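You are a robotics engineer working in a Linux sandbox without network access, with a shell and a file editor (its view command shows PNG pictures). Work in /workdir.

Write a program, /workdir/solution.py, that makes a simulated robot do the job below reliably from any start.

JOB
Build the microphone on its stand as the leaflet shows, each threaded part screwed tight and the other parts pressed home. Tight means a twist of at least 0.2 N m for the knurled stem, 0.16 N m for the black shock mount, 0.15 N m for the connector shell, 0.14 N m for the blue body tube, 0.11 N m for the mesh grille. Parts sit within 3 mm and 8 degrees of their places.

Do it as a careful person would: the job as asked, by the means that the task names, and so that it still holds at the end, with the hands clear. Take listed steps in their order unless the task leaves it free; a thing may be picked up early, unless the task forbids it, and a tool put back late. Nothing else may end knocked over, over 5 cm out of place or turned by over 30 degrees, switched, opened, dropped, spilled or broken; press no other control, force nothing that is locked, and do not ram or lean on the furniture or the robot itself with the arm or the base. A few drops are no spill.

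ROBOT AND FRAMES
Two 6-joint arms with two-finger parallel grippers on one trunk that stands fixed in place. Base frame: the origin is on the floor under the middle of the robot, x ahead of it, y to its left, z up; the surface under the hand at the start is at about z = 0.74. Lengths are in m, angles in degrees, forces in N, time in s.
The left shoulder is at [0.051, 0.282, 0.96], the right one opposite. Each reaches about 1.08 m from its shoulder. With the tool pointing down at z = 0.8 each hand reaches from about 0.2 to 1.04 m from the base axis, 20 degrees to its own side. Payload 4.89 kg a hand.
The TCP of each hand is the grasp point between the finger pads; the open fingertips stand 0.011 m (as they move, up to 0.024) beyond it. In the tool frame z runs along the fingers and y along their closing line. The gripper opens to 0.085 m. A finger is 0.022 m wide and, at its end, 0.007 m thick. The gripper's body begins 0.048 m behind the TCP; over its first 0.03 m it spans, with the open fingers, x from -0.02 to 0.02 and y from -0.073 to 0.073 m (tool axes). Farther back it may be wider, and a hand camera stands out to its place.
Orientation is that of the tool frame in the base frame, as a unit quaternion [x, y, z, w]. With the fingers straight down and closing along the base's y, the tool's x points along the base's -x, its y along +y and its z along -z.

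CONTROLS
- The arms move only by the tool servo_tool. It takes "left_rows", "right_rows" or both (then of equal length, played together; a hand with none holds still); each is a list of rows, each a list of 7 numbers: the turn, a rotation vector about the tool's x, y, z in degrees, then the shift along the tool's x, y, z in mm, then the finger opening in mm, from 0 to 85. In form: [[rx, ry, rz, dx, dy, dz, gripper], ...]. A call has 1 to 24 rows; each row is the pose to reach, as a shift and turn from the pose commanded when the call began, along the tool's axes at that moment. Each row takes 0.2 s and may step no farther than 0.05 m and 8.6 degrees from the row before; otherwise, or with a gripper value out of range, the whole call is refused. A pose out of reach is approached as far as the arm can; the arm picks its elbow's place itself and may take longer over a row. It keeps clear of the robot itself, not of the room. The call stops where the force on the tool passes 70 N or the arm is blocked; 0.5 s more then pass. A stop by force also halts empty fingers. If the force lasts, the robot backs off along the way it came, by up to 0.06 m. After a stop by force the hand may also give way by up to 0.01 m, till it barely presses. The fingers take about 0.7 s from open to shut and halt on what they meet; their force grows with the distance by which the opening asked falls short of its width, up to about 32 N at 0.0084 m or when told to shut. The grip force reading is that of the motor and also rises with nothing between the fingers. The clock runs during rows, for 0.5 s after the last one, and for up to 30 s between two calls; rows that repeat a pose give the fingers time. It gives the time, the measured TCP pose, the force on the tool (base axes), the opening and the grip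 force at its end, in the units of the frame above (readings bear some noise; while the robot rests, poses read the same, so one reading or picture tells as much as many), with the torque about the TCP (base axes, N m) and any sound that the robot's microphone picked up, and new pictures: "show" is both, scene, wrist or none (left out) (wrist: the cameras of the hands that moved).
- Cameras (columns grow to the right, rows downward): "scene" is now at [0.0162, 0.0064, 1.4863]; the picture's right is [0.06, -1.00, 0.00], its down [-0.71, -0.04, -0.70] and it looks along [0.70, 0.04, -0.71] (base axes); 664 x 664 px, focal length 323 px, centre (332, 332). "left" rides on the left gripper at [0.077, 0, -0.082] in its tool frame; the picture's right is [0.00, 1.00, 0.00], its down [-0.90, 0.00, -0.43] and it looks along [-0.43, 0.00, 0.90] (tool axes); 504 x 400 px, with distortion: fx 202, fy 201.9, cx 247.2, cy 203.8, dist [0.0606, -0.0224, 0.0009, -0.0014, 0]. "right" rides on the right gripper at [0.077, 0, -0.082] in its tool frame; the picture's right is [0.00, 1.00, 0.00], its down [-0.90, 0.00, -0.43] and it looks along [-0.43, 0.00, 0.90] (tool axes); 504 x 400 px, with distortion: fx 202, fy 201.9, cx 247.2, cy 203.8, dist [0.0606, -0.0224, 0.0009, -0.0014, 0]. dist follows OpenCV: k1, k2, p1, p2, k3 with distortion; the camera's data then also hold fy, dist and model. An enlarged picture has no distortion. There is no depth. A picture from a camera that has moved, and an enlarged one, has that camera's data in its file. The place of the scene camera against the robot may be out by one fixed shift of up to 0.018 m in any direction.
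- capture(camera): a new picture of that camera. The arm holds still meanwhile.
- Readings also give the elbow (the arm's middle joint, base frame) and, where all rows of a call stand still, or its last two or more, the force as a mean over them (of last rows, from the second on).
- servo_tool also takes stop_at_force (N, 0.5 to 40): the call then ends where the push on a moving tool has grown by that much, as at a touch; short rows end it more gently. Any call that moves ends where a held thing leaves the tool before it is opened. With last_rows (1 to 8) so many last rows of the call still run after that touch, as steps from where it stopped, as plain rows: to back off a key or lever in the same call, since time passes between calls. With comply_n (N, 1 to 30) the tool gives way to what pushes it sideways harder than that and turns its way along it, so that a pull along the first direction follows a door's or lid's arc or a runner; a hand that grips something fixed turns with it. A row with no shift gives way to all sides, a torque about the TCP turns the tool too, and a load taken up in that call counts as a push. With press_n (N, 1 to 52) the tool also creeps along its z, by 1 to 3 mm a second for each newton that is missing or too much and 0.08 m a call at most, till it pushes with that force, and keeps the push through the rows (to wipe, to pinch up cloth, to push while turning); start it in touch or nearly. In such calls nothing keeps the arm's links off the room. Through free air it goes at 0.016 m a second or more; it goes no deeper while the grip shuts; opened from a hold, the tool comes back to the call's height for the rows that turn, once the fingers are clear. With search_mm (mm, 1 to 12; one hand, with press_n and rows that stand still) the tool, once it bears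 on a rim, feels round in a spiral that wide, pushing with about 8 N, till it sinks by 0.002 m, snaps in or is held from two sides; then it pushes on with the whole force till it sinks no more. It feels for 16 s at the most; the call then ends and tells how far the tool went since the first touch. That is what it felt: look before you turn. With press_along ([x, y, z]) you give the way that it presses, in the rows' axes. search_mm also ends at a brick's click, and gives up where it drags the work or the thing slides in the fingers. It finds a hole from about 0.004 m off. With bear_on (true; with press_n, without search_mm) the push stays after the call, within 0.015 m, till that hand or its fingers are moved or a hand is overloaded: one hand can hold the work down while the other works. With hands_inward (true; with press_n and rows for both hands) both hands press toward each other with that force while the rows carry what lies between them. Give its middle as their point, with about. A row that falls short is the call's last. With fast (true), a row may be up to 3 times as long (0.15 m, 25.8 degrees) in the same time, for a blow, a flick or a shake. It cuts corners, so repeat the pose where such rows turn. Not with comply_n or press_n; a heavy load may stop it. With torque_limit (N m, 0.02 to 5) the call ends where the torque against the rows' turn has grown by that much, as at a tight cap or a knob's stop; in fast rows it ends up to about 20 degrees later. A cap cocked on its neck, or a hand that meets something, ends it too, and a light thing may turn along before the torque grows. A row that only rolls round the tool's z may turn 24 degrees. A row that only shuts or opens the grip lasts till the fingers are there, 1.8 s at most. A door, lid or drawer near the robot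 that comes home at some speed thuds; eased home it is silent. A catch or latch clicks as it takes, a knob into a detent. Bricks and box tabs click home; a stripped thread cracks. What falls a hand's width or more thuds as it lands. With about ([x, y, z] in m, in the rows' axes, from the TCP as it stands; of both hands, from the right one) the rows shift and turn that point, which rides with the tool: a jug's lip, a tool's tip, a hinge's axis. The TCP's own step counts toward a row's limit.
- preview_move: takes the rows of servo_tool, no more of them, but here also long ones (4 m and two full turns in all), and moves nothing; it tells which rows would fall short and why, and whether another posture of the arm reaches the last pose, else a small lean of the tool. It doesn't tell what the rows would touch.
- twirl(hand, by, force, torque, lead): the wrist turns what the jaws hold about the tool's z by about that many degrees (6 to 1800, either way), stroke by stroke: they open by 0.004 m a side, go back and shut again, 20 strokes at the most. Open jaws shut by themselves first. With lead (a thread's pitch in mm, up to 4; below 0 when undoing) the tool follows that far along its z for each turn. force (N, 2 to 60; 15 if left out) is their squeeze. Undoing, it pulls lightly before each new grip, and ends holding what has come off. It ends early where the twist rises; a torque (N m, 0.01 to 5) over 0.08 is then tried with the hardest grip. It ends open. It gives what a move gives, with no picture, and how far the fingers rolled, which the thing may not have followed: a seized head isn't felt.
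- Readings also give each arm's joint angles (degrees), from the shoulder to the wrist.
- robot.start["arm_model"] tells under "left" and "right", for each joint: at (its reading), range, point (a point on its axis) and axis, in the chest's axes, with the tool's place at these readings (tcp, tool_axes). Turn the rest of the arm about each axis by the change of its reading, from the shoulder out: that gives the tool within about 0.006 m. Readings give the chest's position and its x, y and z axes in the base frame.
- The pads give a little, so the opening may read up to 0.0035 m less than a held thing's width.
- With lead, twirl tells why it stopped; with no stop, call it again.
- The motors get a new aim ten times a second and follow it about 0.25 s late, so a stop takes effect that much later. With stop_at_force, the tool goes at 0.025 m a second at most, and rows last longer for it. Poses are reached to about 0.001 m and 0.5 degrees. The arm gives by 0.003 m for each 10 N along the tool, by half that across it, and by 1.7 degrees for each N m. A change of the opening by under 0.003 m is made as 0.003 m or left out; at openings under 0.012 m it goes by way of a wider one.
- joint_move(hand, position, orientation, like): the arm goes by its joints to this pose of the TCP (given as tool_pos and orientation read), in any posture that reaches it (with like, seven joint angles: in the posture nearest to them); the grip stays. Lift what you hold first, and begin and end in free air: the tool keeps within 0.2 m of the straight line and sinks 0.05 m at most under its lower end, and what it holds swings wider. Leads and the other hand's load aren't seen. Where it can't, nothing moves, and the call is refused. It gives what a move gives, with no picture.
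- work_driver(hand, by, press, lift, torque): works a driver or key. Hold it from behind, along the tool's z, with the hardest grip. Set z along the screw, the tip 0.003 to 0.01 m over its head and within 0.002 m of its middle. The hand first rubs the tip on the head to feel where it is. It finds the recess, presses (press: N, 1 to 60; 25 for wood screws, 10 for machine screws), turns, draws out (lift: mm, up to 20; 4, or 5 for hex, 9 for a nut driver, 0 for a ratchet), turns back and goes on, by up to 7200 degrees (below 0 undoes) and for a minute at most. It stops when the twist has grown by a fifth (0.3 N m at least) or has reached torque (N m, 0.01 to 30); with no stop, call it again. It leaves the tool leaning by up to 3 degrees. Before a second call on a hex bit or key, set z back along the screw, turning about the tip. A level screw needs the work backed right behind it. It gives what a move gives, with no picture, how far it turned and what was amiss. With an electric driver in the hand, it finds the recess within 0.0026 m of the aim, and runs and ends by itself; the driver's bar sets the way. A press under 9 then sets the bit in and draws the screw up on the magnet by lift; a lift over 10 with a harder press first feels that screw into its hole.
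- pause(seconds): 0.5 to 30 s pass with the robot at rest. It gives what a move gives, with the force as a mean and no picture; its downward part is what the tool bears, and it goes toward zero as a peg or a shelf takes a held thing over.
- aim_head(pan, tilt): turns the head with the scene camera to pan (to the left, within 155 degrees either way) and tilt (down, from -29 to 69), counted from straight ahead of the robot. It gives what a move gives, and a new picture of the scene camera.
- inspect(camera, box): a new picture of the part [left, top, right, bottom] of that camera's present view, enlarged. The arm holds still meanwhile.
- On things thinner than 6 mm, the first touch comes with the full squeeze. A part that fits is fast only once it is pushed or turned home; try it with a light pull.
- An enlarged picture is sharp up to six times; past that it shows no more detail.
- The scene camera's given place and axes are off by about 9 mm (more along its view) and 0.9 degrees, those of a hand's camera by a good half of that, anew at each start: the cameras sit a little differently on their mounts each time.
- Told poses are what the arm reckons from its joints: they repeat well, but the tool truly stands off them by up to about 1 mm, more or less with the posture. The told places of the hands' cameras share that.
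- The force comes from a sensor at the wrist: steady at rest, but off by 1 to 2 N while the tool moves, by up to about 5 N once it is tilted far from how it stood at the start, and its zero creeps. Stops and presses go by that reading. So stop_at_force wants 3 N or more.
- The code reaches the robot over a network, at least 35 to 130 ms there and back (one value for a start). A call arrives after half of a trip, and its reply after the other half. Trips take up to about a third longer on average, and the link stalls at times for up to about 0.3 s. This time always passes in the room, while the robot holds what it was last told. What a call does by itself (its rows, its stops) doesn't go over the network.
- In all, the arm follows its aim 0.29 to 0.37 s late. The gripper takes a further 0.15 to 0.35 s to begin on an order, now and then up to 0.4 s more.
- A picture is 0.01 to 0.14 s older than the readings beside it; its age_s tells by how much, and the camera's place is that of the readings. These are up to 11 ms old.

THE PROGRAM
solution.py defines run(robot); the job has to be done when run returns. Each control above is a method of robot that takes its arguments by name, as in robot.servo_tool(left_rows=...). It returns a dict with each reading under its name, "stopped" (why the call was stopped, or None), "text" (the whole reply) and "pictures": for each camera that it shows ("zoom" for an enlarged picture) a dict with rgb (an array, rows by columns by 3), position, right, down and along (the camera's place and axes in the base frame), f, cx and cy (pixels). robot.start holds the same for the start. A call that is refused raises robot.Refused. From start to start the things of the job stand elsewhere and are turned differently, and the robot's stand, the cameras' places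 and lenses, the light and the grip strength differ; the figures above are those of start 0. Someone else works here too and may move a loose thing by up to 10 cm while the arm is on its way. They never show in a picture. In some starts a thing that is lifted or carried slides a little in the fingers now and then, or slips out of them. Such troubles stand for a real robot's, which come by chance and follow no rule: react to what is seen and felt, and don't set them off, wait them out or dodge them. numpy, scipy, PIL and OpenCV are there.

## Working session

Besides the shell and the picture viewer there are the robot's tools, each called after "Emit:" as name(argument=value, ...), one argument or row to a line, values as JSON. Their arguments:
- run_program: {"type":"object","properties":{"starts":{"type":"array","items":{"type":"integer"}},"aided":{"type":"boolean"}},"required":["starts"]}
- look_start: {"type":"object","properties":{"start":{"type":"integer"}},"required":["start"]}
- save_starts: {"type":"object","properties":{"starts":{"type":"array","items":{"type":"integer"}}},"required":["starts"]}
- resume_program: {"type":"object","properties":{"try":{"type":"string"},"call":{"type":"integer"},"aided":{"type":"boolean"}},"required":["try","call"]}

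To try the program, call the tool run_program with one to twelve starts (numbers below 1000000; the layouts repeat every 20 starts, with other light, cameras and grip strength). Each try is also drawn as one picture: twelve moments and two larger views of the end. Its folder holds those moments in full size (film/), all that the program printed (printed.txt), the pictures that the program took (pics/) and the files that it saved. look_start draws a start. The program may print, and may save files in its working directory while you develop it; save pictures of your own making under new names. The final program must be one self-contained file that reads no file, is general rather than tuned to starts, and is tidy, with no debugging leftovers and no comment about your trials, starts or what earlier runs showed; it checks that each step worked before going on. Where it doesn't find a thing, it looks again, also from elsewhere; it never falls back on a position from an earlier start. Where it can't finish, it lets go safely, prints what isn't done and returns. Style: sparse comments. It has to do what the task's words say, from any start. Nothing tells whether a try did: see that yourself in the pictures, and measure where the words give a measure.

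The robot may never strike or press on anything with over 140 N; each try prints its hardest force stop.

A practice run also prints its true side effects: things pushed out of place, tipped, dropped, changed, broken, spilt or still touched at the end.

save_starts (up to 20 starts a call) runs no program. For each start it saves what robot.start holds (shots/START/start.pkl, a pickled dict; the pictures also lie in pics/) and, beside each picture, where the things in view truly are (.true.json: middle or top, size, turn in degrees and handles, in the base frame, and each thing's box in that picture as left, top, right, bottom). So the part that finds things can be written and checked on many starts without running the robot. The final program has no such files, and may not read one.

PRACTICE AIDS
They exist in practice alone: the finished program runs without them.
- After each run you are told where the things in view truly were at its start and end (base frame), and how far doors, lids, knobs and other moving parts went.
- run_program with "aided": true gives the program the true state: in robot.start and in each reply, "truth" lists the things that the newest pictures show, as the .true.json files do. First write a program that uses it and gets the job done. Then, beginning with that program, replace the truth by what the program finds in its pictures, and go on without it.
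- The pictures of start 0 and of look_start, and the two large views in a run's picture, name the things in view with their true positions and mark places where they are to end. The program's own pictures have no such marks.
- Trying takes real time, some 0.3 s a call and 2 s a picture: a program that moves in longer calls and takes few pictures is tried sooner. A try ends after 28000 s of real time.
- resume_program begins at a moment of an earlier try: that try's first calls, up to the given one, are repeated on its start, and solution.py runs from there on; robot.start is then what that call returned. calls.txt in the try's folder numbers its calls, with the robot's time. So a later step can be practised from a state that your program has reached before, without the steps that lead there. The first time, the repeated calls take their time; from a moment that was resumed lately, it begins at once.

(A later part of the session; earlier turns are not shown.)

```bash
cd /workdir; wc -l src/*.py dev/wrap.py
```

```text
  122 src/a_geom.py
  122 src/b_arm.py
  124 src/c_shapes.py
   62 src/d_parts.py
  286 src/e_vision.py
  209 src/f_hand.py
  305 src/g_world.py
  130 src/h_plan.py
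  378 src/i_job.py
   99 dev/wrap.py
 1837 total
```

```bash
cd /workdir; cat src/a_geom.py src/b_arm.py
```

```text
"""Builds the studio microphone on its stand, step by step as its leaflet shows."""
from collections import namedtuple
from functools import cached_property

import cv2
import numpy as np
from scipy import ndimage
from scipy.spatial.transform import Rotation

MM = 0.001
EX, EY, EZ = np.eye(3)
DOWN = np.diag([-1.0, 1.0, -1.0])


class Trouble(Exception):
    """A step went wrong and may be tried again."""


# ---------------------------------------------------------------- geometry

def unit(v):
    v = np.asarray(v, float)
    return v / np.maximum(np.linalg.norm(v, axis=-1, keepdims=True), 1e-12)


def norm(v):
    return np.linalg.norm(v, axis=-1)


def turn(axis, degrees):
    return Rotation.from_rotvec(np.multiply.outer(np.radians(degrees), axis)).as_matrix()


def rotvec(R):
    return Rotation.from_matrix(R).as_rotvec(degrees=True)


def wrap(degrees, period=360.0):
    return (degrees + period / 2) % period - period / 2


def heading(v):
    return np.degrees(np.arctan2(v[..., 1], v[..., 0]))


def angle_between(a, b):
    return np.degrees(np.arccos(np.clip(np.sum(unit(a) * unit(b), axis=-1), -1, 1)))


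def pose(p=(0, 0, 0), R=np.eye(3)):
    p, R = np.asarray(p, float), np.asarray(R, float)
    T = np.zeros(np.broadcast_shapes(p.shape[:-1], R.shape[:-2]) + (4, 4))
    T[..., :3, :3], T[..., :3, 3], T[..., 3, 3] = R, p, 1
    return T


def pos(T):
    return T[..., :3, 3]


def rot(T):
    return T[..., :3, :3]


def axis_of(T, i=2):
    return T[..., :3, i]


def inv(T):
    Rt = np.swapaxes(rot(T), -1, -2)
    return pose(-(Rt @ pos(T)[..., None])[..., 0], Rt)


def apply(T, points):
    return points @ np.swapaxes(rot(T), -1, -2) + pos(T)[..., None, :]


def shifted(T, by):
    return pose(pos(T) + by, rot(T))


def twist(x):
    """The pose for a shift x[:3] and a rotation vector x[3:], in radians."""
    return pose(x[:3], Rotation.from_rotvec(x[3:]).as_matrix())


def swing(a, b):
    """The least rotation that takes direction a to direction b."""
    n = np.cross(a, b)
    if norm(n) < 1e-9:
        n = np.cross(a, EX if abs(unit(a)[0]) < 0.9 else EY)
    return turn(unit(n), angle_between(a, b))


def between(A, B, n):
    """n poses on the straight way from A to B, the last one being B."""
    s = np.arange(1, n + 1)[:, None] / n
    w = np.radians(rotvec(rot(A).T @ rot(B)))
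    return pose(pos(A) + s * (pos(B) - pos(A)), rot(A) @ Rotation.from_rotvec(s * w).as_matrix())


def gap(A, B):
    """Distance and angle between poses."""
    trace = np.sum(rot(A) * rot(B), axis=(-1, -2))
    return norm(pos(A) - pos(B)), np.degrees(np.arccos(np.clip((trace - 1) / 2, -1, 1)))


class Solid:
    """An obstacle: a box (three half sizes) or a cylinder along its z (radius, half height)."""

    def __init__(self, T, half):
        self.T, self.half = T, np.asarray(half, float)

    def distance(self, points):
        q = np.abs((points - pos(self.T)) @ rot(self.T))
        if len(self.half) == 2:
            q = np.stack([np.hypot(q[..., 0], q[..., 1]), q[..., 2]], axis=-1)
        q = q - self.half
        return norm(np.maximum(q, 0)) + np.minimum(q.max(axis=-1), 0)

    def at(self, T):
        return Solid(T @ self.T, self.half)
# ---------------------------------------------------------------- the robot's body

CAMERA = pose([0.077, 0, -0.082], turn(EY, -25.45) @ turn(EZ, 90))
WIDEST = 0.085
PARKED = np.array([0.38, 0.4, 1.33])
HAND_OUTLINE = np.array([(0, 0, 0, 30), (0, 40, -5, 28), (0, -40, -5, 28), (0, 45, -60, 42), (0, -45, -60, 42),
                         (0, 0, -105, 62), (0, 0, -170, 48), (82, 0, -101, 28)]) * MM


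def fingertip(opening):
    """How far the fingertips stand beyond the TCP."""
    return np.sqrt(0.057 ** 2 - (opening / 2 - 0.0058) ** 2) - 0.0327


def ball_row(a, b, radius, count):
    return [(*(np.array(a) + s * np.subtract(b, a)), radius) for s in np.linspace(0, 1, count)]


def finger_corners(opening):
    return np.array([(x, side * (opening / 2 + y), fingertip(opening))
                     for x in (-11 * MM, 11 * MM) for y in (0, 7.5 * MM) for side in (-1, 1)])


def finger_pieces(opening):
    half, tip = opening / 2 / MM, fingertip(opening) / MM
    return [Box("black", (26, 18, 70), (0, side * (half + 8), tip - 34)) for side in (-1, 1)]


def finger_balls(opening):
    half, tip, balls = opening / 2 / MM, fingertip(opening) / MM, []
    for side in (-1, 1):
        for x in (-7.5, 0, 7.5):
            balls += ball_row((x, side * (half + 3.7), tip - 3.7), (x, side * (half + 3.7), tip - 34), 3.7, 6)
        for x in (-3.5, 3.5):
            balls += ball_row((x, side * (half + 9), tip - 11), (x, side * (half + 9), tip - 34), 5, 4)
    return np.array(balls) * MM


def hand_balls(opening):
    half, tip, balls = opening / 2 / MM, fingertip(opening) / MM, []
    for side in (-1, 1):
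        for x in (-7, 7):
            balls += ball_row((x, side * (half + 8), tip - 45), (x, side * (half + 22), tip - 51), 10, 2)
            balls += ball_row((x, side * (half + 22), tip - 51), (x, side * 61, -80), 11, 4)[1:]
        for x in (-10, 10):
            balls += ball_row((x, side * (half + 7), tip - 48), (x, side * 14, -78), 10, 4)
        balls += ball_row((0, side * 12, -68), (0, side * 22, -88), 22, 2)
    balls += ball_row((0, 0, -128), (0, 0, -190), 43, 4)
    balls += [(82, 0, -101, 26), (55, 0, -113, 14), (-42, 0, -97, 22), (-42, 0, -112, 22)]
    return np.array(balls) * MM


class Chain:
    """Kinematics of one arm with its elbow up; the right arm is the mirror image of the left."""

    def __init__(self, model, chest):
        point, axis = np.array(model["point"]), np.array(model["axis"])
        self.mirror = np.array([1, np.sign(point[0, 1]), 1])
        self.base = (point[0] + chest) * self.mirror
        self.limits = np.delete(np.array(model["range"]), 2, axis=0)
        across = axis[1]
        flat = lambda v: norm(v - across * (v @ across))
        self.upper, self.fore = flat(point[3] - point[1]), flat(point[4] - point[3])
        self.offset = abs((point[5] - point[0]) @ across)
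        self.link = abs((point[6] - point[5]) @ axis[5])
        self.tool = abs((np.array(model["tcp"]) - point[5]) @ axis[6])

    def inverse(self, T):
        """Joint angles for poses, and how far they stay from limits and singularities, in degrees."""
        x, z = axis_of(T, 0) * self.mirror, axis_of(T) * self.mirror
        w = pos(T) * self.mirror - self.tool * z - self.base
        r = np.maximum(norm(w[..., :2]), self.offset + 1e-6)
        pan = np.arctan2(w[..., 1], w[..., 0]) + np.arcsin(self.offset / r)
        e, n = self._plane(pan)
        dip = np.arctan2(-np.sum(z * e, -1), -z[..., 2])
        link = e * np.cos(dip)[..., None] - EZ * np.sin(dip)[..., None]
        w = w - self.link * link
        out, up = np.sum(w * e, -1), w[..., 2]
        bend = (out ** 2 + up ** 2 - self.upper ** 2 - self.fore ** 2) / (2 * self.upper * self.fore)
        elbow = np.arccos(np.clip(bend, -1, 1))
        lift = np.arctan2(out, up) - np.arctan2(self.fore * np.sin(elbow), self.upper + self.fore * np.cos(elbow))
        q = np.degrees(np.stack([
            -pan, lift, elbow, lift + elbow - dip, np.arccos(np.clip(-np.sum(z * n, -1), -1, 1)),
            np.arctan2(np.sum(x * np.cross(z, link), -1), -np.sum(x * link, -1))], axis=-1))
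        slack = np.minimum(q - self.limits[:, 0], self.limits[:, 1] - q).min(axis=-1)
        for room in (q[..., 2] - 12, 152 - q[..., 2], q[..., 4] - 10, 145 - q[..., 4], (r - 0.2) * 500):
            slack = np.minimum(slack, room)
        return q, slack

    @staticmethod
    def _plane(pan):
        c, s, o = np.cos(pan), np.sin(pan), np.zeros_like(pan)
        return np.stack([c, s, o], -1), np.stack([-s, c, o], -1)

    def _joints(self, q):
        a = np.radians(q)[..., None]
        e, n = self._plane(-a[..., 0, 0])
        lift, fore = a[..., 1, :], a[..., 1, :] + a[..., 2, :]
        dip = fore - a[..., 3, :]
        elbow = self.base + self.upper * (e * np.sin(lift) + EZ * np.cos(lift))
        wrist = elbow + self.fore * (e * np.sin(fore) + EZ * np.cos(fore))
        link = e * np.cos(dip) - EZ * np.sin(dip)
        z = -(e * np.sin(dip) + EZ * np.cos(dip)) * np.sin(a[..., 4, :]) - n * np.cos(a[..., 4, :])
        x = -link * np.cos(a[..., 5, :]) + np.cross(z, link) * np.sin(a[..., 5, :])
        return n, elbow, wrist, link, z, x

    def forward(self, q):
        n, _, wrist, link, z, x = self._joints(q)
        p = wrist - self.offset * n + self.link * link + self.tool * z
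        x, z = x * self.mirror, z * self.mirror
        return pose(p * self.mirror, np.stack([x, np.cross(z, x), z], axis=-1))

    def balls(self, q):
        """Centres and radii of balls that cover the arm's links."""
        n, elbow, wrist, link, z, _ = self._joints(q)
        corner = wrist - self.offset * n
        head = corner + self.link * link
        rods = [(self.base - 0.138 * n, elbow - 0.138 * n, 0.07, 7), (elbow - 0.16 * n, elbow, 0.07, 3),
                (elbow, wrist, 0.052, 11), (wrist + 0.025 * n, corner, 0.054, 5),
                (corner - 0.025 * link, head, 0.052, 4), (head - 0.025 * z, head + 0.04 * z, 0.052, 3)]
        centres = [a + s * (b - a) for a, b, _, count in rods for s in np.linspace(0, 1, count)]
        return np.stack(centres, axis=-2) * self.mirror, np.repeat([r[2] for r in rods], [r[3] for r in rods])
```

```bash
cd /workdir; cat src/c_shapes.py src/d_parts.py
```

```text
# ---------------------------------------------------------------- what things look like

class Lathe:
    """A turned piece, given by the diameters and heights of its profile in mm."""

    def __init__(self, colour, *profile, T=np.eye(4)):
        self.colour, self.T = colour, T
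        self.r, self.z = (np.array(profile, float) * [0.5 * MM, MM]).T
        self.flat = np.diff(self.z) == 0
        self.slope = np.diff(self.r) / np.where(self.flat, 1, np.diff(self.z))
        self.middle = np.array([0, 0, (self.z.min() + self.z.max()) / 2])
        self.reach = np.hypot(self.r.max(), np.ptp(self.z) / 2)

    def hit(self, eye, rays):
        """The multiple of each ray at which it first meets the piece."""
        r0, r1, z0, z1, k = self.r[:-1], self.r[1:], self.z[:-1], self.z[1:], self.slope
        dz, dd, de = rays[:, 2:], np.sum(rays[:, :2] ** 2, 1, keepdims=True), rays[:, :2] @ eye[:2, None]
        a, b = r0 + k * (eye[2] - z0), k * dz
        A, B, C = dd - b * b, de - a * b, eye[:2] @ eye[:2] - a * a
        with np.errstate(all="ignore"):
            t = (z0 - eye[2]) / dz
            rho = np.sqrt(eye[:2] @ eye[:2] + 2 * t * de + t * t * dd)
            best = np.where(self.flat & (t > 0) & ((rho - r0) * (rho - r1) <= 0), t, np.inf)
            for sign in (-1, 1):
                t = (-B + sign * np.sqrt(B * B - A * C)) / A
                z = eye[2] + t * dz
                best = np.where(~self.flat & (t > 0) & (t < best) & ((z - z0) * (z - z1) <= 0), t, best)
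        return best.min(axis=1)

    def edges(self, eye, spacing):
        """Points on the rims and the outline, with the direction of the edge at each."""
        out = []
        for r, z in sorted(set(zip(self.r, self.z))):
            n = max(8, int(2 * np.pi * r / spacing))
            ring = turn(EZ, np.arange(n) * 360 / n)
            if r > 0:
                out.append(np.hstack([ring[:, :, 0] * r + EZ * z, ring[:, :, 1]]))
        for i in np.flatnonzero(~self.flat):
            c = (self.r[i] + self.slope[i] * (eye[2] - self.z[i])) / max(norm(eye[:2]), 1e-9)
            for sign in (-1, 1) if abs(c) < 1 else ():
                way = turn(EZ, heading(eye) + sign * np.degrees(np.arccos(c)))[:, 0]
                out.append(segment(*(way * self.r[j] + EZ * self.z[j] for j in (i, i + 1)), spacing))
        return np.vstack(out)

    def solids(self):
        rims = [(self.r[i:i + 2].max(), *self.z[i:i + 2]) for i in np.flatnonzero(np.diff(self.z) > 0)]
        return [Solid(pose([0, 0, (low + high) / 2]), [r, (high - low) / 2])
                for r, low, high in rims or [(self.r.max(), self.z[0] - MM, self.z[0] + MM)]]

    def hull(self):
        ring = turn(EZ, np.arange(0, 360, 15))[:, :, 0]
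        return (ring[:, None] * self.r[:, None] + EZ * self.z[:, None]).reshape(-1, 3)


class Box:
    """A block, given by its size and its middle in mm."""

    def __init__(self, colour, size, middle=(0, 0, 0), T=np.eye(4)):
        self.colour, self.T = colour, T
        self.half, self.middle = np.array(size) * MM / 2, np.array(middle) * MM
        self.reach = norm(self.half)

    def hit(self, eye, rays):
        with np.errstate(all="ignore"):
            a, b = ((self.middle + sign * self.half - eye) / rays for sign in (-1, 1))
        near, far = np.minimum(a, b).max(axis=1), np.maximum(a, b).min(axis=1)
        return np.where((near <= far) & (near > 0), near, np.inf)

    def edges(self, eye, spacing):
        corners = self.hull()
        return np.vstack([segment(corners[i], corners[i | bit], spacing)
                          for i in range(8) for bit in (1, 2, 4) if not i & bit])

    def solids(self):
        return [Solid(pose(self.middle), self.half)]

    def hull(self):
        return self.middle + self.half * [(x, y, z) for x in (-1, 1) for y in (-1, 1) for z in (-1, 1)]


class Line:
    """An upright line on a cylinder, given by its diameter, bearing and ends in mm."""

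    def __init__(self, diameter, bearing, *heights):
        self.ends = [turn(EZ, bearing) @ [diameter / 2 * MM, 0, z * MM] for z in heights]

    def edges(self, eye, spacing):
        return segment(*self.ends, spacing)


def segment(a, b, spacing):
    n = int(norm(b - a) / spacing + 0.3)
    s = (np.arange(n)[:, None] + 0.5) / max(n, 1)
    return np.hstack([a + s * (b - a), np.tile(unit(b - a), (n, 1))])


def rod(colour, diameter, bottom, top, x=0, y=0):
    return Lathe(colour, (0, bottom), (diameter, bottom), (diameter, top), (0, top), T=pose([x * MM, y * MM, 0]))


def facing(z):
    """The frame of a disc that stands on edge at a height in mm, with its faces along y."""
    return pose([0, 0, z * MM], turn(EX, -90))


def slotted(colour, size, slot, middle):
    """Four walls round an upright slot."""
    (a, b, h), (c, d), (x, y, z) = size, slot, middle
    return ([Box(colour, (a, (b - d) / 2, h), (x, y + s * (b + d) / 4, z)) for s in (-1, 1)]
            + [Box(colour, ((a - c) / 2, d, h), (x + s * (a + c) / 4, y, z)) for s in (-1, 1)])


def first_hit(placed, eye, rays):
    """For rays from an eye, the multiple at which each first meets one of the placed pieces, and which."""
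    best, which = np.full(len(rays), np.inf), np.full(len(rays), -1)
    ways = unit(rays)
    for i, (piece, T) in enumerate(placed):
        to = pos(T) + rot(T) @ piece.middle - eye
        near = np.flatnonzero(to @ to - (ways @ to) ** 2 < piece.reach ** 2)
        if len(near):
            t = piece.hit((eye - pos(T)) @ rot(T), rays[near] @ rot(T))
            which[near[t < best[near]]] = i
            best[near] = np.minimum(best[near], t)
    return best, which
# ---------------------------------------------------------------- the things of the job

TABLE = 0.74
BOARD = TABLE + 0.012
BOARD_HALF = np.array([0.4, 0.265])
HOLDER = np.array([300, -190])
SOCKET = 62
LEAFLET = pose([0, 0.141, 0.134], turn(EX, -30))

# Mean and spread of red over blue, green over both, and brightness, as logarithms against the board's mat.
COLOURS = {
    "mat": ((0, 0, -0.05), (0.14, 0.05, 0.3)), "shade": ((-0.25, 0.06, -0.55), (0.16, 0.05, 0.3)),
    "wood": ((0.7, 0.02, 0), (0.2, 0.05, 0.35)),
    "black": ((-0.08, 0.08, -1.5), (0.22, 0.12, 0.5)), "dark": ((0, 0.14, -1.0), (0.22, 0.07, 0.45)),
    "steel": ((0.1, 0.05, -0.5), (0.33, 0.07, 0.45)), "cream": ((0.45, 0, 0.3), (0.22, 0.06, 0.4)),
    "gold": ((1.25, 0.29, -0.8), (0.45, 0.11, 0.5)), "copper": ((1.55, 0.06, -0.6), (0.5, 0.08, 0.45)),
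    "red": ((1.5, -0.5, -0.7), (0.4, 0.12, 0.5)), "green": ((-0.1, 0.7, -0.7), (0.3, 0.22, 0.4)),
    "blue": ((-1.1, 0.06, -0.9), (0.3, 0.12, 0.35)),
}

PIECES = {
    "bench": [Box("mat", (794, 524, 1), (0, 0, -0.5)), Box("cream", (421, 3, 297), T=LEAFLET),
              Box("black", (24, 14, 15), (*HOLDER, 7.5)), rod("wood", 9, 0, 11, -270, -164),
              rod("wood", 6, 0, 10, 150, -15), rod("wood", 4, 0, 10, 142, -185), rod("wood", 4, 0, 10, 158, -185)],
    "foot": [Lathe("dark", (0, 0), (164, 0), (164, 15), (154, 21), (0, 21)), rod("steel", 8.7, 21, 41),
             *slotted("dark", (24, 16, 15.2), (15, 6.6), (0, -SOCKET, 28.6))],
    "damper": [Lathe("red", (11.2, 0), (42, 0), (42, 9.2), (11.2, 9.2), (11.2, 0))],
    "stem": [Lathe("steel", (0, 12), (10.5, 12), (10.5, 0), (26, 0), (26, 27), (24.2, 28), (0, 28)),
             rod("steel", 9.3, 28, 38)],
    "mount": [Lathe("black", (0, 12), (55, 12), (55, 30.4), (49.5, 30.4), (49.5, 14.4), (0, 14.4)),
              Lathe("steel", (79, 10.5), (90.5, 10.5)), rod("black", 24, 0, 12)],
    "shell": [Lathe("steel", (0, 0), (48, 0), (48, 26.7), (45.7, 27.9), (0, 27.9)),
              Lathe("gold", (40.2, 27.9), (38.2, 35), (6, 35), (6, 42.8), (0, 42.8))],
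    "transformer": [rod("copper", 34, 0, 15.4), *(rod("gold", 4, 15.4, 24.5, x) for x in (-8, 8))],
    "circuit board": [Box("dark", (28, 11, 10), (0, 0, 5)), Box("green", (30, 2, 39), (0, 0, 29.5)),
                      *(Box("red", (8.5, 3.5, 11), (7 * s, 2.75 * s, 20)) for s in (-1, 1)),
                      *(Box("dark", (9, 1.5, 8), (-6 * s, 1.75 * s, 20)) for s in (-1, 1))],
    "tube": [Lathe("blue", (41, 79), (41, 0), (47.8, 0), (47.8, 79), (43.7, 79)),
             Lathe("gold", (43.7, 79), (43.7, 86.8), (41, 86.8), (41, 79))],
    "deck": [Lathe("cream", (0, 0), (40.3, 0), (40.3, 6), (44, 6), (44, 8.2), (22, 8.2), (22, 19.2), (0, 19.2)),
             rod("gold", 5.8, 19.2, 27)],
    "capsule": [rod("black", 14, 0, 11), Lathe("gold", (0, -4.5), (32, -4.5), (32, 4.5), (0, 4.5), T=facing(26)),
                *(Lathe("cream", (21.5, y), (26.5, y), T=facing(26)) for y in (-4.8, 4.8))],
    "grille": [Lathe("steel", (0, 70), (46, 70), (46, 0), (50.5, 0), (50.5, 13.6), (50.2, 71.5), (0, 71.5))],
    "pop screen": [Box("steel", (14, 5, 14), (0, 0, 7)), Box("black", (21, 12, 14), (0, 0, 21)), rod("black", 9.5, 28, 162),
                   Lathe("black", (76, -5.8), (87.5, -5.8), (87.5, 5.8), (76, 5.8), (76, -5.8), T=facing(204)),
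                   Lathe("black", (0, 0), (76, 0), T=facing(204))],
}

# Lines that help to tell a part, but are too dense to measure by.
MARKS = {"grille": [Lathe("steel", (50.4, z)) for z in np.arange(17, 70, 6.8)],
         "stem": [Line(26.2, angle, 2, 26) for angle in range(0, 360, 24)]}

# For parts that look much the same end for end: the height of the body's middle, and edges of the upper end alone.
ENDS = {"stem": (14, [rod("steel", 9.5, 30, 38)]), "grille": (35.75, [Lathe("steel", (50.4, z)) for z in range(60, 70)])}

# The angles from upright at which a part can rest, the likeliest first; the plainest parts come first.
STANCES = {
    "foot": (0,), "pop screen": (90,), "damper": (0, 90), "tube": (90, 0, 180), "transformer": (0, 90, 149),
    "deck": (0, 134), "shell": (0, 90, 151), "circuit board": (92, 0), "capsule": (95, 0), "mount": (0, 180),
    "grille": (90, 0, 180), "stem": (90, 0),
}
```

```bash
cd /workdir; cat src/e_vision.py
```

```text
# ---------------------------------------------------------------- seeing

BINS = 8
STILL = np.zeros((1, 3), np.float32)
FIXED = 1e-3
JITTER = (0.05, 0.05, 0.1, 0.01, 0.01, 0.02)


class Thing:
    """The pieces of a rigid thing, and its pose where that is known."""

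    def __init__(self, name):
        self.name, self.T, self.hint, self.seen_by, self.moves = name, None, None, None, 0
        self.pieces, self.solids, self.refuted = [], [], []
        self.round = all(isinstance(p, Lathe) and np.allclose(p.T, np.eye(4)) for p in PIECES[name])
        self.add(name, np.eye(4))

    def add(self, name, T):
        self.pieces += [(piece, T @ piece.T) for piece in PIECES[name]]
        self.solids += [solid.at(T @ piece.T) for piece in PIECES[name] for solid in piece.solids()]
        self.hull = np.vstack([apply(P, piece.hull()) for piece, P in self.pieces])
        self.middle = (self.hull.min(axis=0) + self.hull.max(axis=0)) / 2
        self.reach = norm(self.hull - self.middle).max()

    def distance(self, points):
        """How far points, given in its own frame, lie outside the thing."""
        return np.min([solid.distance(points) for solid in self.solids], axis=0)

    @cached_property
    def balls(self):
        """Balls that cover the thing's surface."""
        spans = [np.linspace(low, high, int((high - low) / 0.011) + 2)
                 for low, high in zip(self.hull.min(axis=0) + 2 * MM, self.hull.max(axis=0) - 2 * MM)]
        points = np.stack(np.meshgrid(*spans), axis=-1).reshape(-1, 3)
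        points = points[np.abs(self.distance(points) + 3 * MM) < 7 * MM]
        return np.column_stack([points, np.full(len(points), 2.5 * MM)])

    def lose(self, why="is not where it was"):
        self.refuted.append(self.centre())
        self.T = None
        raise Trouble(f"the {self.name} {why}")

    def placed(self, T=None):
        T = self.T if T is None else T
        return [(piece, T @ P) for piece, P in self.pieces]

    def centre(self, T=None):
        return apply(self.T if T is None else T, self.middle[None])[..., 0, :]

    @property
    def tilt(self):
        return angle_between(axis_of(self.T), EZ)

    def resting(self, tilt, yaws):
        """Poses that rest on the level z = 0, with the thing's middle over the origin."""
        R = turn(EZ, np.asarray(yaws, float)) @ turn(EX, tilt)
        return pose(-(R @ self.middle) * [1, 1, 0] - EZ * (self.hull @ R[0, 2]).min(), R)

    def stances(self, tilts, step):
        spans = [360 if 0 < tilt < 180 or self.name == "foot" else 1 if self.round else 180 for tilt in tilts]
        return np.concatenate([self.resting(tilt, np.arange(0, span, step)) for tilt, span in zip(tilts, spans)])


class Eye:
    """A camera, with the pose by which it truly sits off its given place, and how it sees the mat's colour."""

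    def __init__(self):
        self.fix, self.mat = np.eye(4), None


class View:
    """An undistorted picture, and the pieces of the robot that stand in it."""

    def __init__(self, picture, eye, blockers=()):
        axes = np.column_stack([picture[key] for key in ("right", "down", "along")])
        self.told = pose(picture["position"], Rotation.from_matrix(axes).as_matrix())
        self.eye, self.blockers, self.jitter = eye, list(blockers), np.eye(4)
        self.f, self.c = picture["f"], np.array([picture["cx"], picture["cy"]]) - 0.5
        self.rgb = cv2.GaussianBlur(np.asarray(picture["rgb"], np.float32), (0, 0), 1.1)
        self.size = np.array(self.rgb.shape[1::-1])
        self.slopes = [cv2.Scharr(image, -1, *way, scale=1 / 32) for image in
                       (self.rgb, cv2.GaussianBlur(self.rgb, (0, 0), 3.5)) for way in ((1, 0), (0, 1))]
        self.noise = max(np.median(norm(self.slopes[0][::3, ::3])), 0.25)
        self._lines, self._maps = None, {}

    @property
    def T(self):
        return self.told @ self.eye.fix @ self.jitter

    def project(self, points):
        T = self.T
        q = (points - pos(T)) @ rot(T)
        return q[..., :2] / np.maximum(q[..., 2:], 1e-6) * self.f + self.c

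    def rays(self, uv):
        return np.append((uv - self.c) / self.f, np.ones_like(uv[..., :1]), axis=-1) @ rot(self.T).T

    def shows(self, points, margin=3):
        uv = self.project(points)
        return np.all((uv > margin) & (uv < self.size - 1 - margin), axis=-1)

    def sees(self, points, others):
        eye = pos(self.T)
        return self.shows(points) & (first_hit(self.blockers + others, eye, points - eye)[0] > 1)

    def pixel(self, point):
        """The width that a pixel covers at a point."""
        return max((point - pos(self.T)) @ axis_of(self.T), 0.02) / self.f

    def edges(self, thing, T, spacing, others=(), sources=None):
        """The thing's edge points that nothing hides, their normals in the picture, and how many there could be."""
        eye, placed = pos(self.T), thing.placed(T)
        sources = sources or placed
        found = [piece.edges((eye - pos(P)) @ rot(P), spacing) for piece, P in sources]
        points = np.vstack([apply(P, e[:, :3]) for e, (_, P) in zip(found, sources)])
        ways = np.vstack([e[:, 3:] @ rot(P).T for e, (_, P) in zip(found, sources)])
        along = (self.project(points + ways * 1e-4) - self.project(points)) * 1e4
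        rays = points - eye
        own = first_hit(placed, eye, rays)[0] > 1 - 0.4 * MM / norm(rays)
        own &= norm(along) * norm(rays) / self.f > 0.3
        seen = own & (first_hit(others, eye, rays)[0] > 1 - 0.4 * MM / norm(rays))
        return points[seen], unit(along[seen])[:, ::-1] * [1, -1], own.sum()

    def surface(self, thing, T, count=9):
        """Points spread over the side of the thing that faces the camera, and the index of each one's colour."""
        uv, placed = self.project(apply(T, thing.hull)), thing.placed(T)
        s = (np.arange(count) + 0.5) / count
        rays = self.rays(uv.min(axis=0) + np.ptp(uv, axis=0) * np.stack(np.meshgrid(s, s), -1).reshape(-1, 2))
        t, which = first_hit(placed, pos(self.T), rays)
        colours = np.array([list(COLOURS).index(piece.colour) for piece, _ in placed])
        return pos(self.T) + rays[which >= 0] * t[which >= 0, None], colours[which[which >= 0]]

    def sharpness(self, slopes, nx, ny):
        """The slope along a direction, and from 0 to 1 how much sharper it is than shading and noise."""
        def size(i, x, y):
            g = slopes[i] * x + slopes[i + 1] * y
            return np.sqrt(np.einsum("...i,...i", g, g))
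        across = size(0, nx, ny)
        sharp = np.maximum(across - 0.7 * size(0, -ny, nx) - size(2, nx, ny) - 0.7 * self.noise, 0)
        return across, sharp / (sharp + 1.5 * self.noise)

    def maps(self, cell):
        """Evidence for an edge in each direction, and for each colour, in cells of so many pixels."""
        if self._lines is None:
            angles = np.arange(BINS, dtype=np.float32) * np.float32(np.pi / BINS)
            self._lines = [self.sharpness(self.slopes, np.cos(a), np.sin(a))[1] for a in angles]
        mat = self.eye.mat
        if (key := (cell, mat is None)) not in self._maps:
            maps = [cv2.dilate(m, np.ones((cell | 1,) * 2))[::cell, ::cell] - 0.25 for m in self._lines]
            if mat is not None:
                r, g, b = np.moveaxis(np.log((self.rgb[::cell, ::cell] + 8) / (mat + 8)), -1, 0)
                shade = np.dstack([r - b, g - (r + b) / 2, (r + g + b) / 3])
                cost = np.array([np.sum(((shade - mean) / spread) ** 2 + 2 * np.log(spread), -1)
                                 for mean, spread in COLOURS.values()])
                maps += list(np.exp((cost.min(axis=0) - cost) / 4) - 0.5)
            maps = self._maps[key] = np.array(maps, np.float32)
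            maps[:, [0, -1]] = maps[:, :, [0, -1]] = 0
        return self._maps[key]

    def lookup(self, cell, layers, points, shifts=STILL):
        """The mean of the maps at the points, for each shift along the camera's axes."""
        maps, T = self.maps(cell), self.T
        q = ((points - pos(T)) @ rot(T)).astype(np.float32)
        scale = np.float32(self.f / cell) / np.maximum(q[:, 2] + shifts[:, 2:], np.float32(0.01))
        u, v = (np.clip((q[:, i] + shifts[:, i:i + 1]) * scale + np.float32(self.c[i] / cell + 0.5),
                        0, maps.shape[2 - i] - 1).astype(np.int32) for i in (0, 1))
        index = (layers.astype(np.int32) * maps.shape[1] + v) * maps.shape[2] + u
        return maps.take(index).sum(axis=1) / max(len(points), 1)

    def evidence(self, thing, T, cell, shifts=STILL, others=(), grain=9):
        """How much the picture speaks for the thing at a pose: 0 is nothing, 1 is very much."""
        sources = thing.placed(T) + [(mark, T) for mark in MARKS.get(thing.name, [])]
        points, normals, count = self.edges(thing, T, thing.reach / grain, others, sources)
        score = self.lookup(cell, direction_bin(normals), points, shifts)
        if self.eye.mat is not None:
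            points, colours = self.surface(thing, T, grain)
            seen = first_hit(others, pos(self.T), points - pos(self.T))[0] > 1
            score += 0.7 * self.lookup(cell, BINS + colours[seen], points[seen], shifts)
        return score * min(1, len(normals) / (0.5 * count + 1))

    def peaks(self, uv, normals, span):
        """Offsets and weights of the edges that cross each normal within a span of pixels."""
        d = np.arange(-span - 1, span + 2)
        line = uv[:, None] + normals[:, None] * d[:, None]
        lines = [(line + normals[:, None, ::-1] * [side, -side]).astype(np.float32) for side in (-2, 0, 2)]
        slopes = [sum(cv2.remap(slope, at, None, cv2.INTER_LINEAR) for at in lines) / 3 for slope in self.slopes]
        across, sharp = self.sharpness(slopes, normals[:, 0, None, None], normals[:, 1, None, None])
        a, b, c = across[:, :-2], across[:, 1:-1], across[:, 2:]
        offsets = d[1:-1] + np.clip((c - a) / np.maximum(4 * b - 2 * a - 2 * c, 1e-6), -0.5, 0.5)
        return offsets, sharp[:, 1:-1] * (b > a) * (b >= c)


def direction_bin(normals):
    return np.round(heading(normals) * BINS / 180).astype(int) % BINS


def grid(half_x, half_y, step):
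    x, y = (np.arange(-round(half / step), round(half / step) + 1) * step for half in (half_x, half_y))
    return np.stack(np.meshgrid(x, y, [0.0]), axis=-1).reshape(-1, 3)


def rate(view, thing, starts, places, step, others=(), grain=9):
    """The evidence for the thing in each start pose, shifted to each place."""
    scores = np.zeros((len(starts), len(places)), np.float32)
    centres = places + thing.centre(starts).mean(axis=0)
    shown = np.flatnonzero(view.shows(centres))
    if len(shown):
        width = 0.4 * norm(centres[shown].mean(axis=0) - pos(view.T))
        patches = np.round((centres[shown] - centres[shown].mean(axis=0))[:, :2] / width)
        for patch in np.unique(patches, axis=0):
            members = shown[np.all(patches == patch, axis=1)]
            middle = places[members].mean(axis=0)
            cell = max(1, round(step / view.pixel(centres[members].mean(axis=0))))
            shifts = ((places[members] - middle) @ rot(view.T)).astype(np.float32)
            for i, start in enumerate(starts):
                scores[i, members] = view.evidence(thing, shifted(start, middle), cell, shifts, others, grain)
    return scores


def search(views, thing, starts, places, step, others=(), grain=12):
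    """Puts the thing at the start pose and place with the most evidence in all views."""
    scores = sum(rate(view, thing, starts, places, step, view.blockers + list(others), grain) for view in views)
    i, j = np.unravel_index(scores.argmax(), scores.shape)
    thing.T = shifted(starts[i], places[j])
    return scores[i, j] / len(views)


def choose(views, thing, poses, marks, others=()):
    """Puts the thing at that one of the poses for which the given edges show best."""
    scores = np.zeros(len(poses))
    for view in views:
        cell = max(2, round(MM / view.pixel(thing.centre())))
        for i, T in enumerate(poses):
            points, normals, _ = view.edges(thing, T, MM, view.blockers + list(others), [(mark, T) for mark in marks])
            scores[i] += view.lookup(cell, direction_bin(normals), points)[0] * len(points)
    thing.T = poses[scores.argmax()]


def fit(views, thing, play, span=2 * MM, others=(), eye_play=None, about=None):
    """Moves a thing, and with eye_play the camera too, until its edges lie on those of the pictures.

    play gives the expected shifts (mm) and turns (degrees) along the axes of the pose about.
    Returns how well the edges match in each view, from 0 to 1."""
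    sigma = np.concatenate([play, eye_play or [FIXED] * 6] + [JITTER] * len(views))
    sigma *= np.tile(np.repeat([MM, np.pi / 180], 3), len(views) + 2)
    total, start, fix = np.zeros(len(sigma)), thing.T, views[0].eye.fix
    about = pose(thing.centre()) if about is None else about
    for reach in (span, span / 2, 0, 0):
        rows = []
        for i, view in enumerate(views):
            px = view.pixel(thing.centre())
            points, normals, _ = view.edges(thing, thing.T, max(5 * px, min(thing.reach / 45, 12 * px)), view.blockers + list(others))
            inside = view.shows(points, 5)
            points, normals = points[inside], normals[inside]
            q = (points - pos(view.T)) @ rot(view.T)
            m = np.column_stack([normals, -np.sum(normals * q[:, :2], 1) / q[:, 2]]) * view.f / q[:, 2:]
            push = m @ rot(view.T).T
            J = np.zeros((len(points), len(sigma)))
            J[:, :6] = np.hstack([push @ rot(about), np.cross(points - pos(about), push) @ rot(about)])
            J[:, 6:12] = J[:, 12 + 6 * i:18 + 6 * i] = -np.hstack([m, np.cross(q, m)])
            rows.append((view, points, normals, J, max(reach / px, 3)))
        counts = np.array([len(row[1]) for row in rows])
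        if counts.min() < 10:
            match = np.zeros(counts.sum())
            break
        widest = int(max(row[4] for row in rows) + 1)
        offsets, weights = map(np.vstack, zip(*(v.peaks(v.project(p), n, widest) for v, p, n, _, _ in rows)))
        J = np.vstack([row[3] for row in rows]) * sigma
        spread = np.repeat([row[4] / 2 for row in rows], counts)[:, None]
        x = np.zeros(len(sigma))
        for shrink in np.geomspace(1, 0.55, 8):
            near = weights * np.exp(-0.5 * ((offsets - (J @ x)[:, None]) / (spread * shrink)) ** 2)
            share = near / (near.sum(axis=1, keepdims=True) + 0.25) / 4
            x = np.linalg.solve(J.T @ (J * share.sum(axis=1)[:, None]) + np.eye(len(x)),
                                J.T @ np.sum(share * offsets, axis=1) - total)
        match = (weights * np.exp(-0.5 * ((offsets - (J @ x)[:, None]) / 1.5) ** 2)).max(axis=1)
        total += x
        step = total * sigma
        thing.T = about @ twist(step[:6]) @ inv(about) @ start
        if eye_play:
            views[0].eye.fix = fix @ twist(step[6:12])
        for i, view in enumerate(views):
            view.jitter = twist(step[12 + 6 * i:18 + 6 * i])
    for view in views:
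        view.jitter = np.eye(4)
    return np.array([part.sum() / max(len(part), 10) for part in np.split(match, np.cumsum(counts)[:-1])])
```

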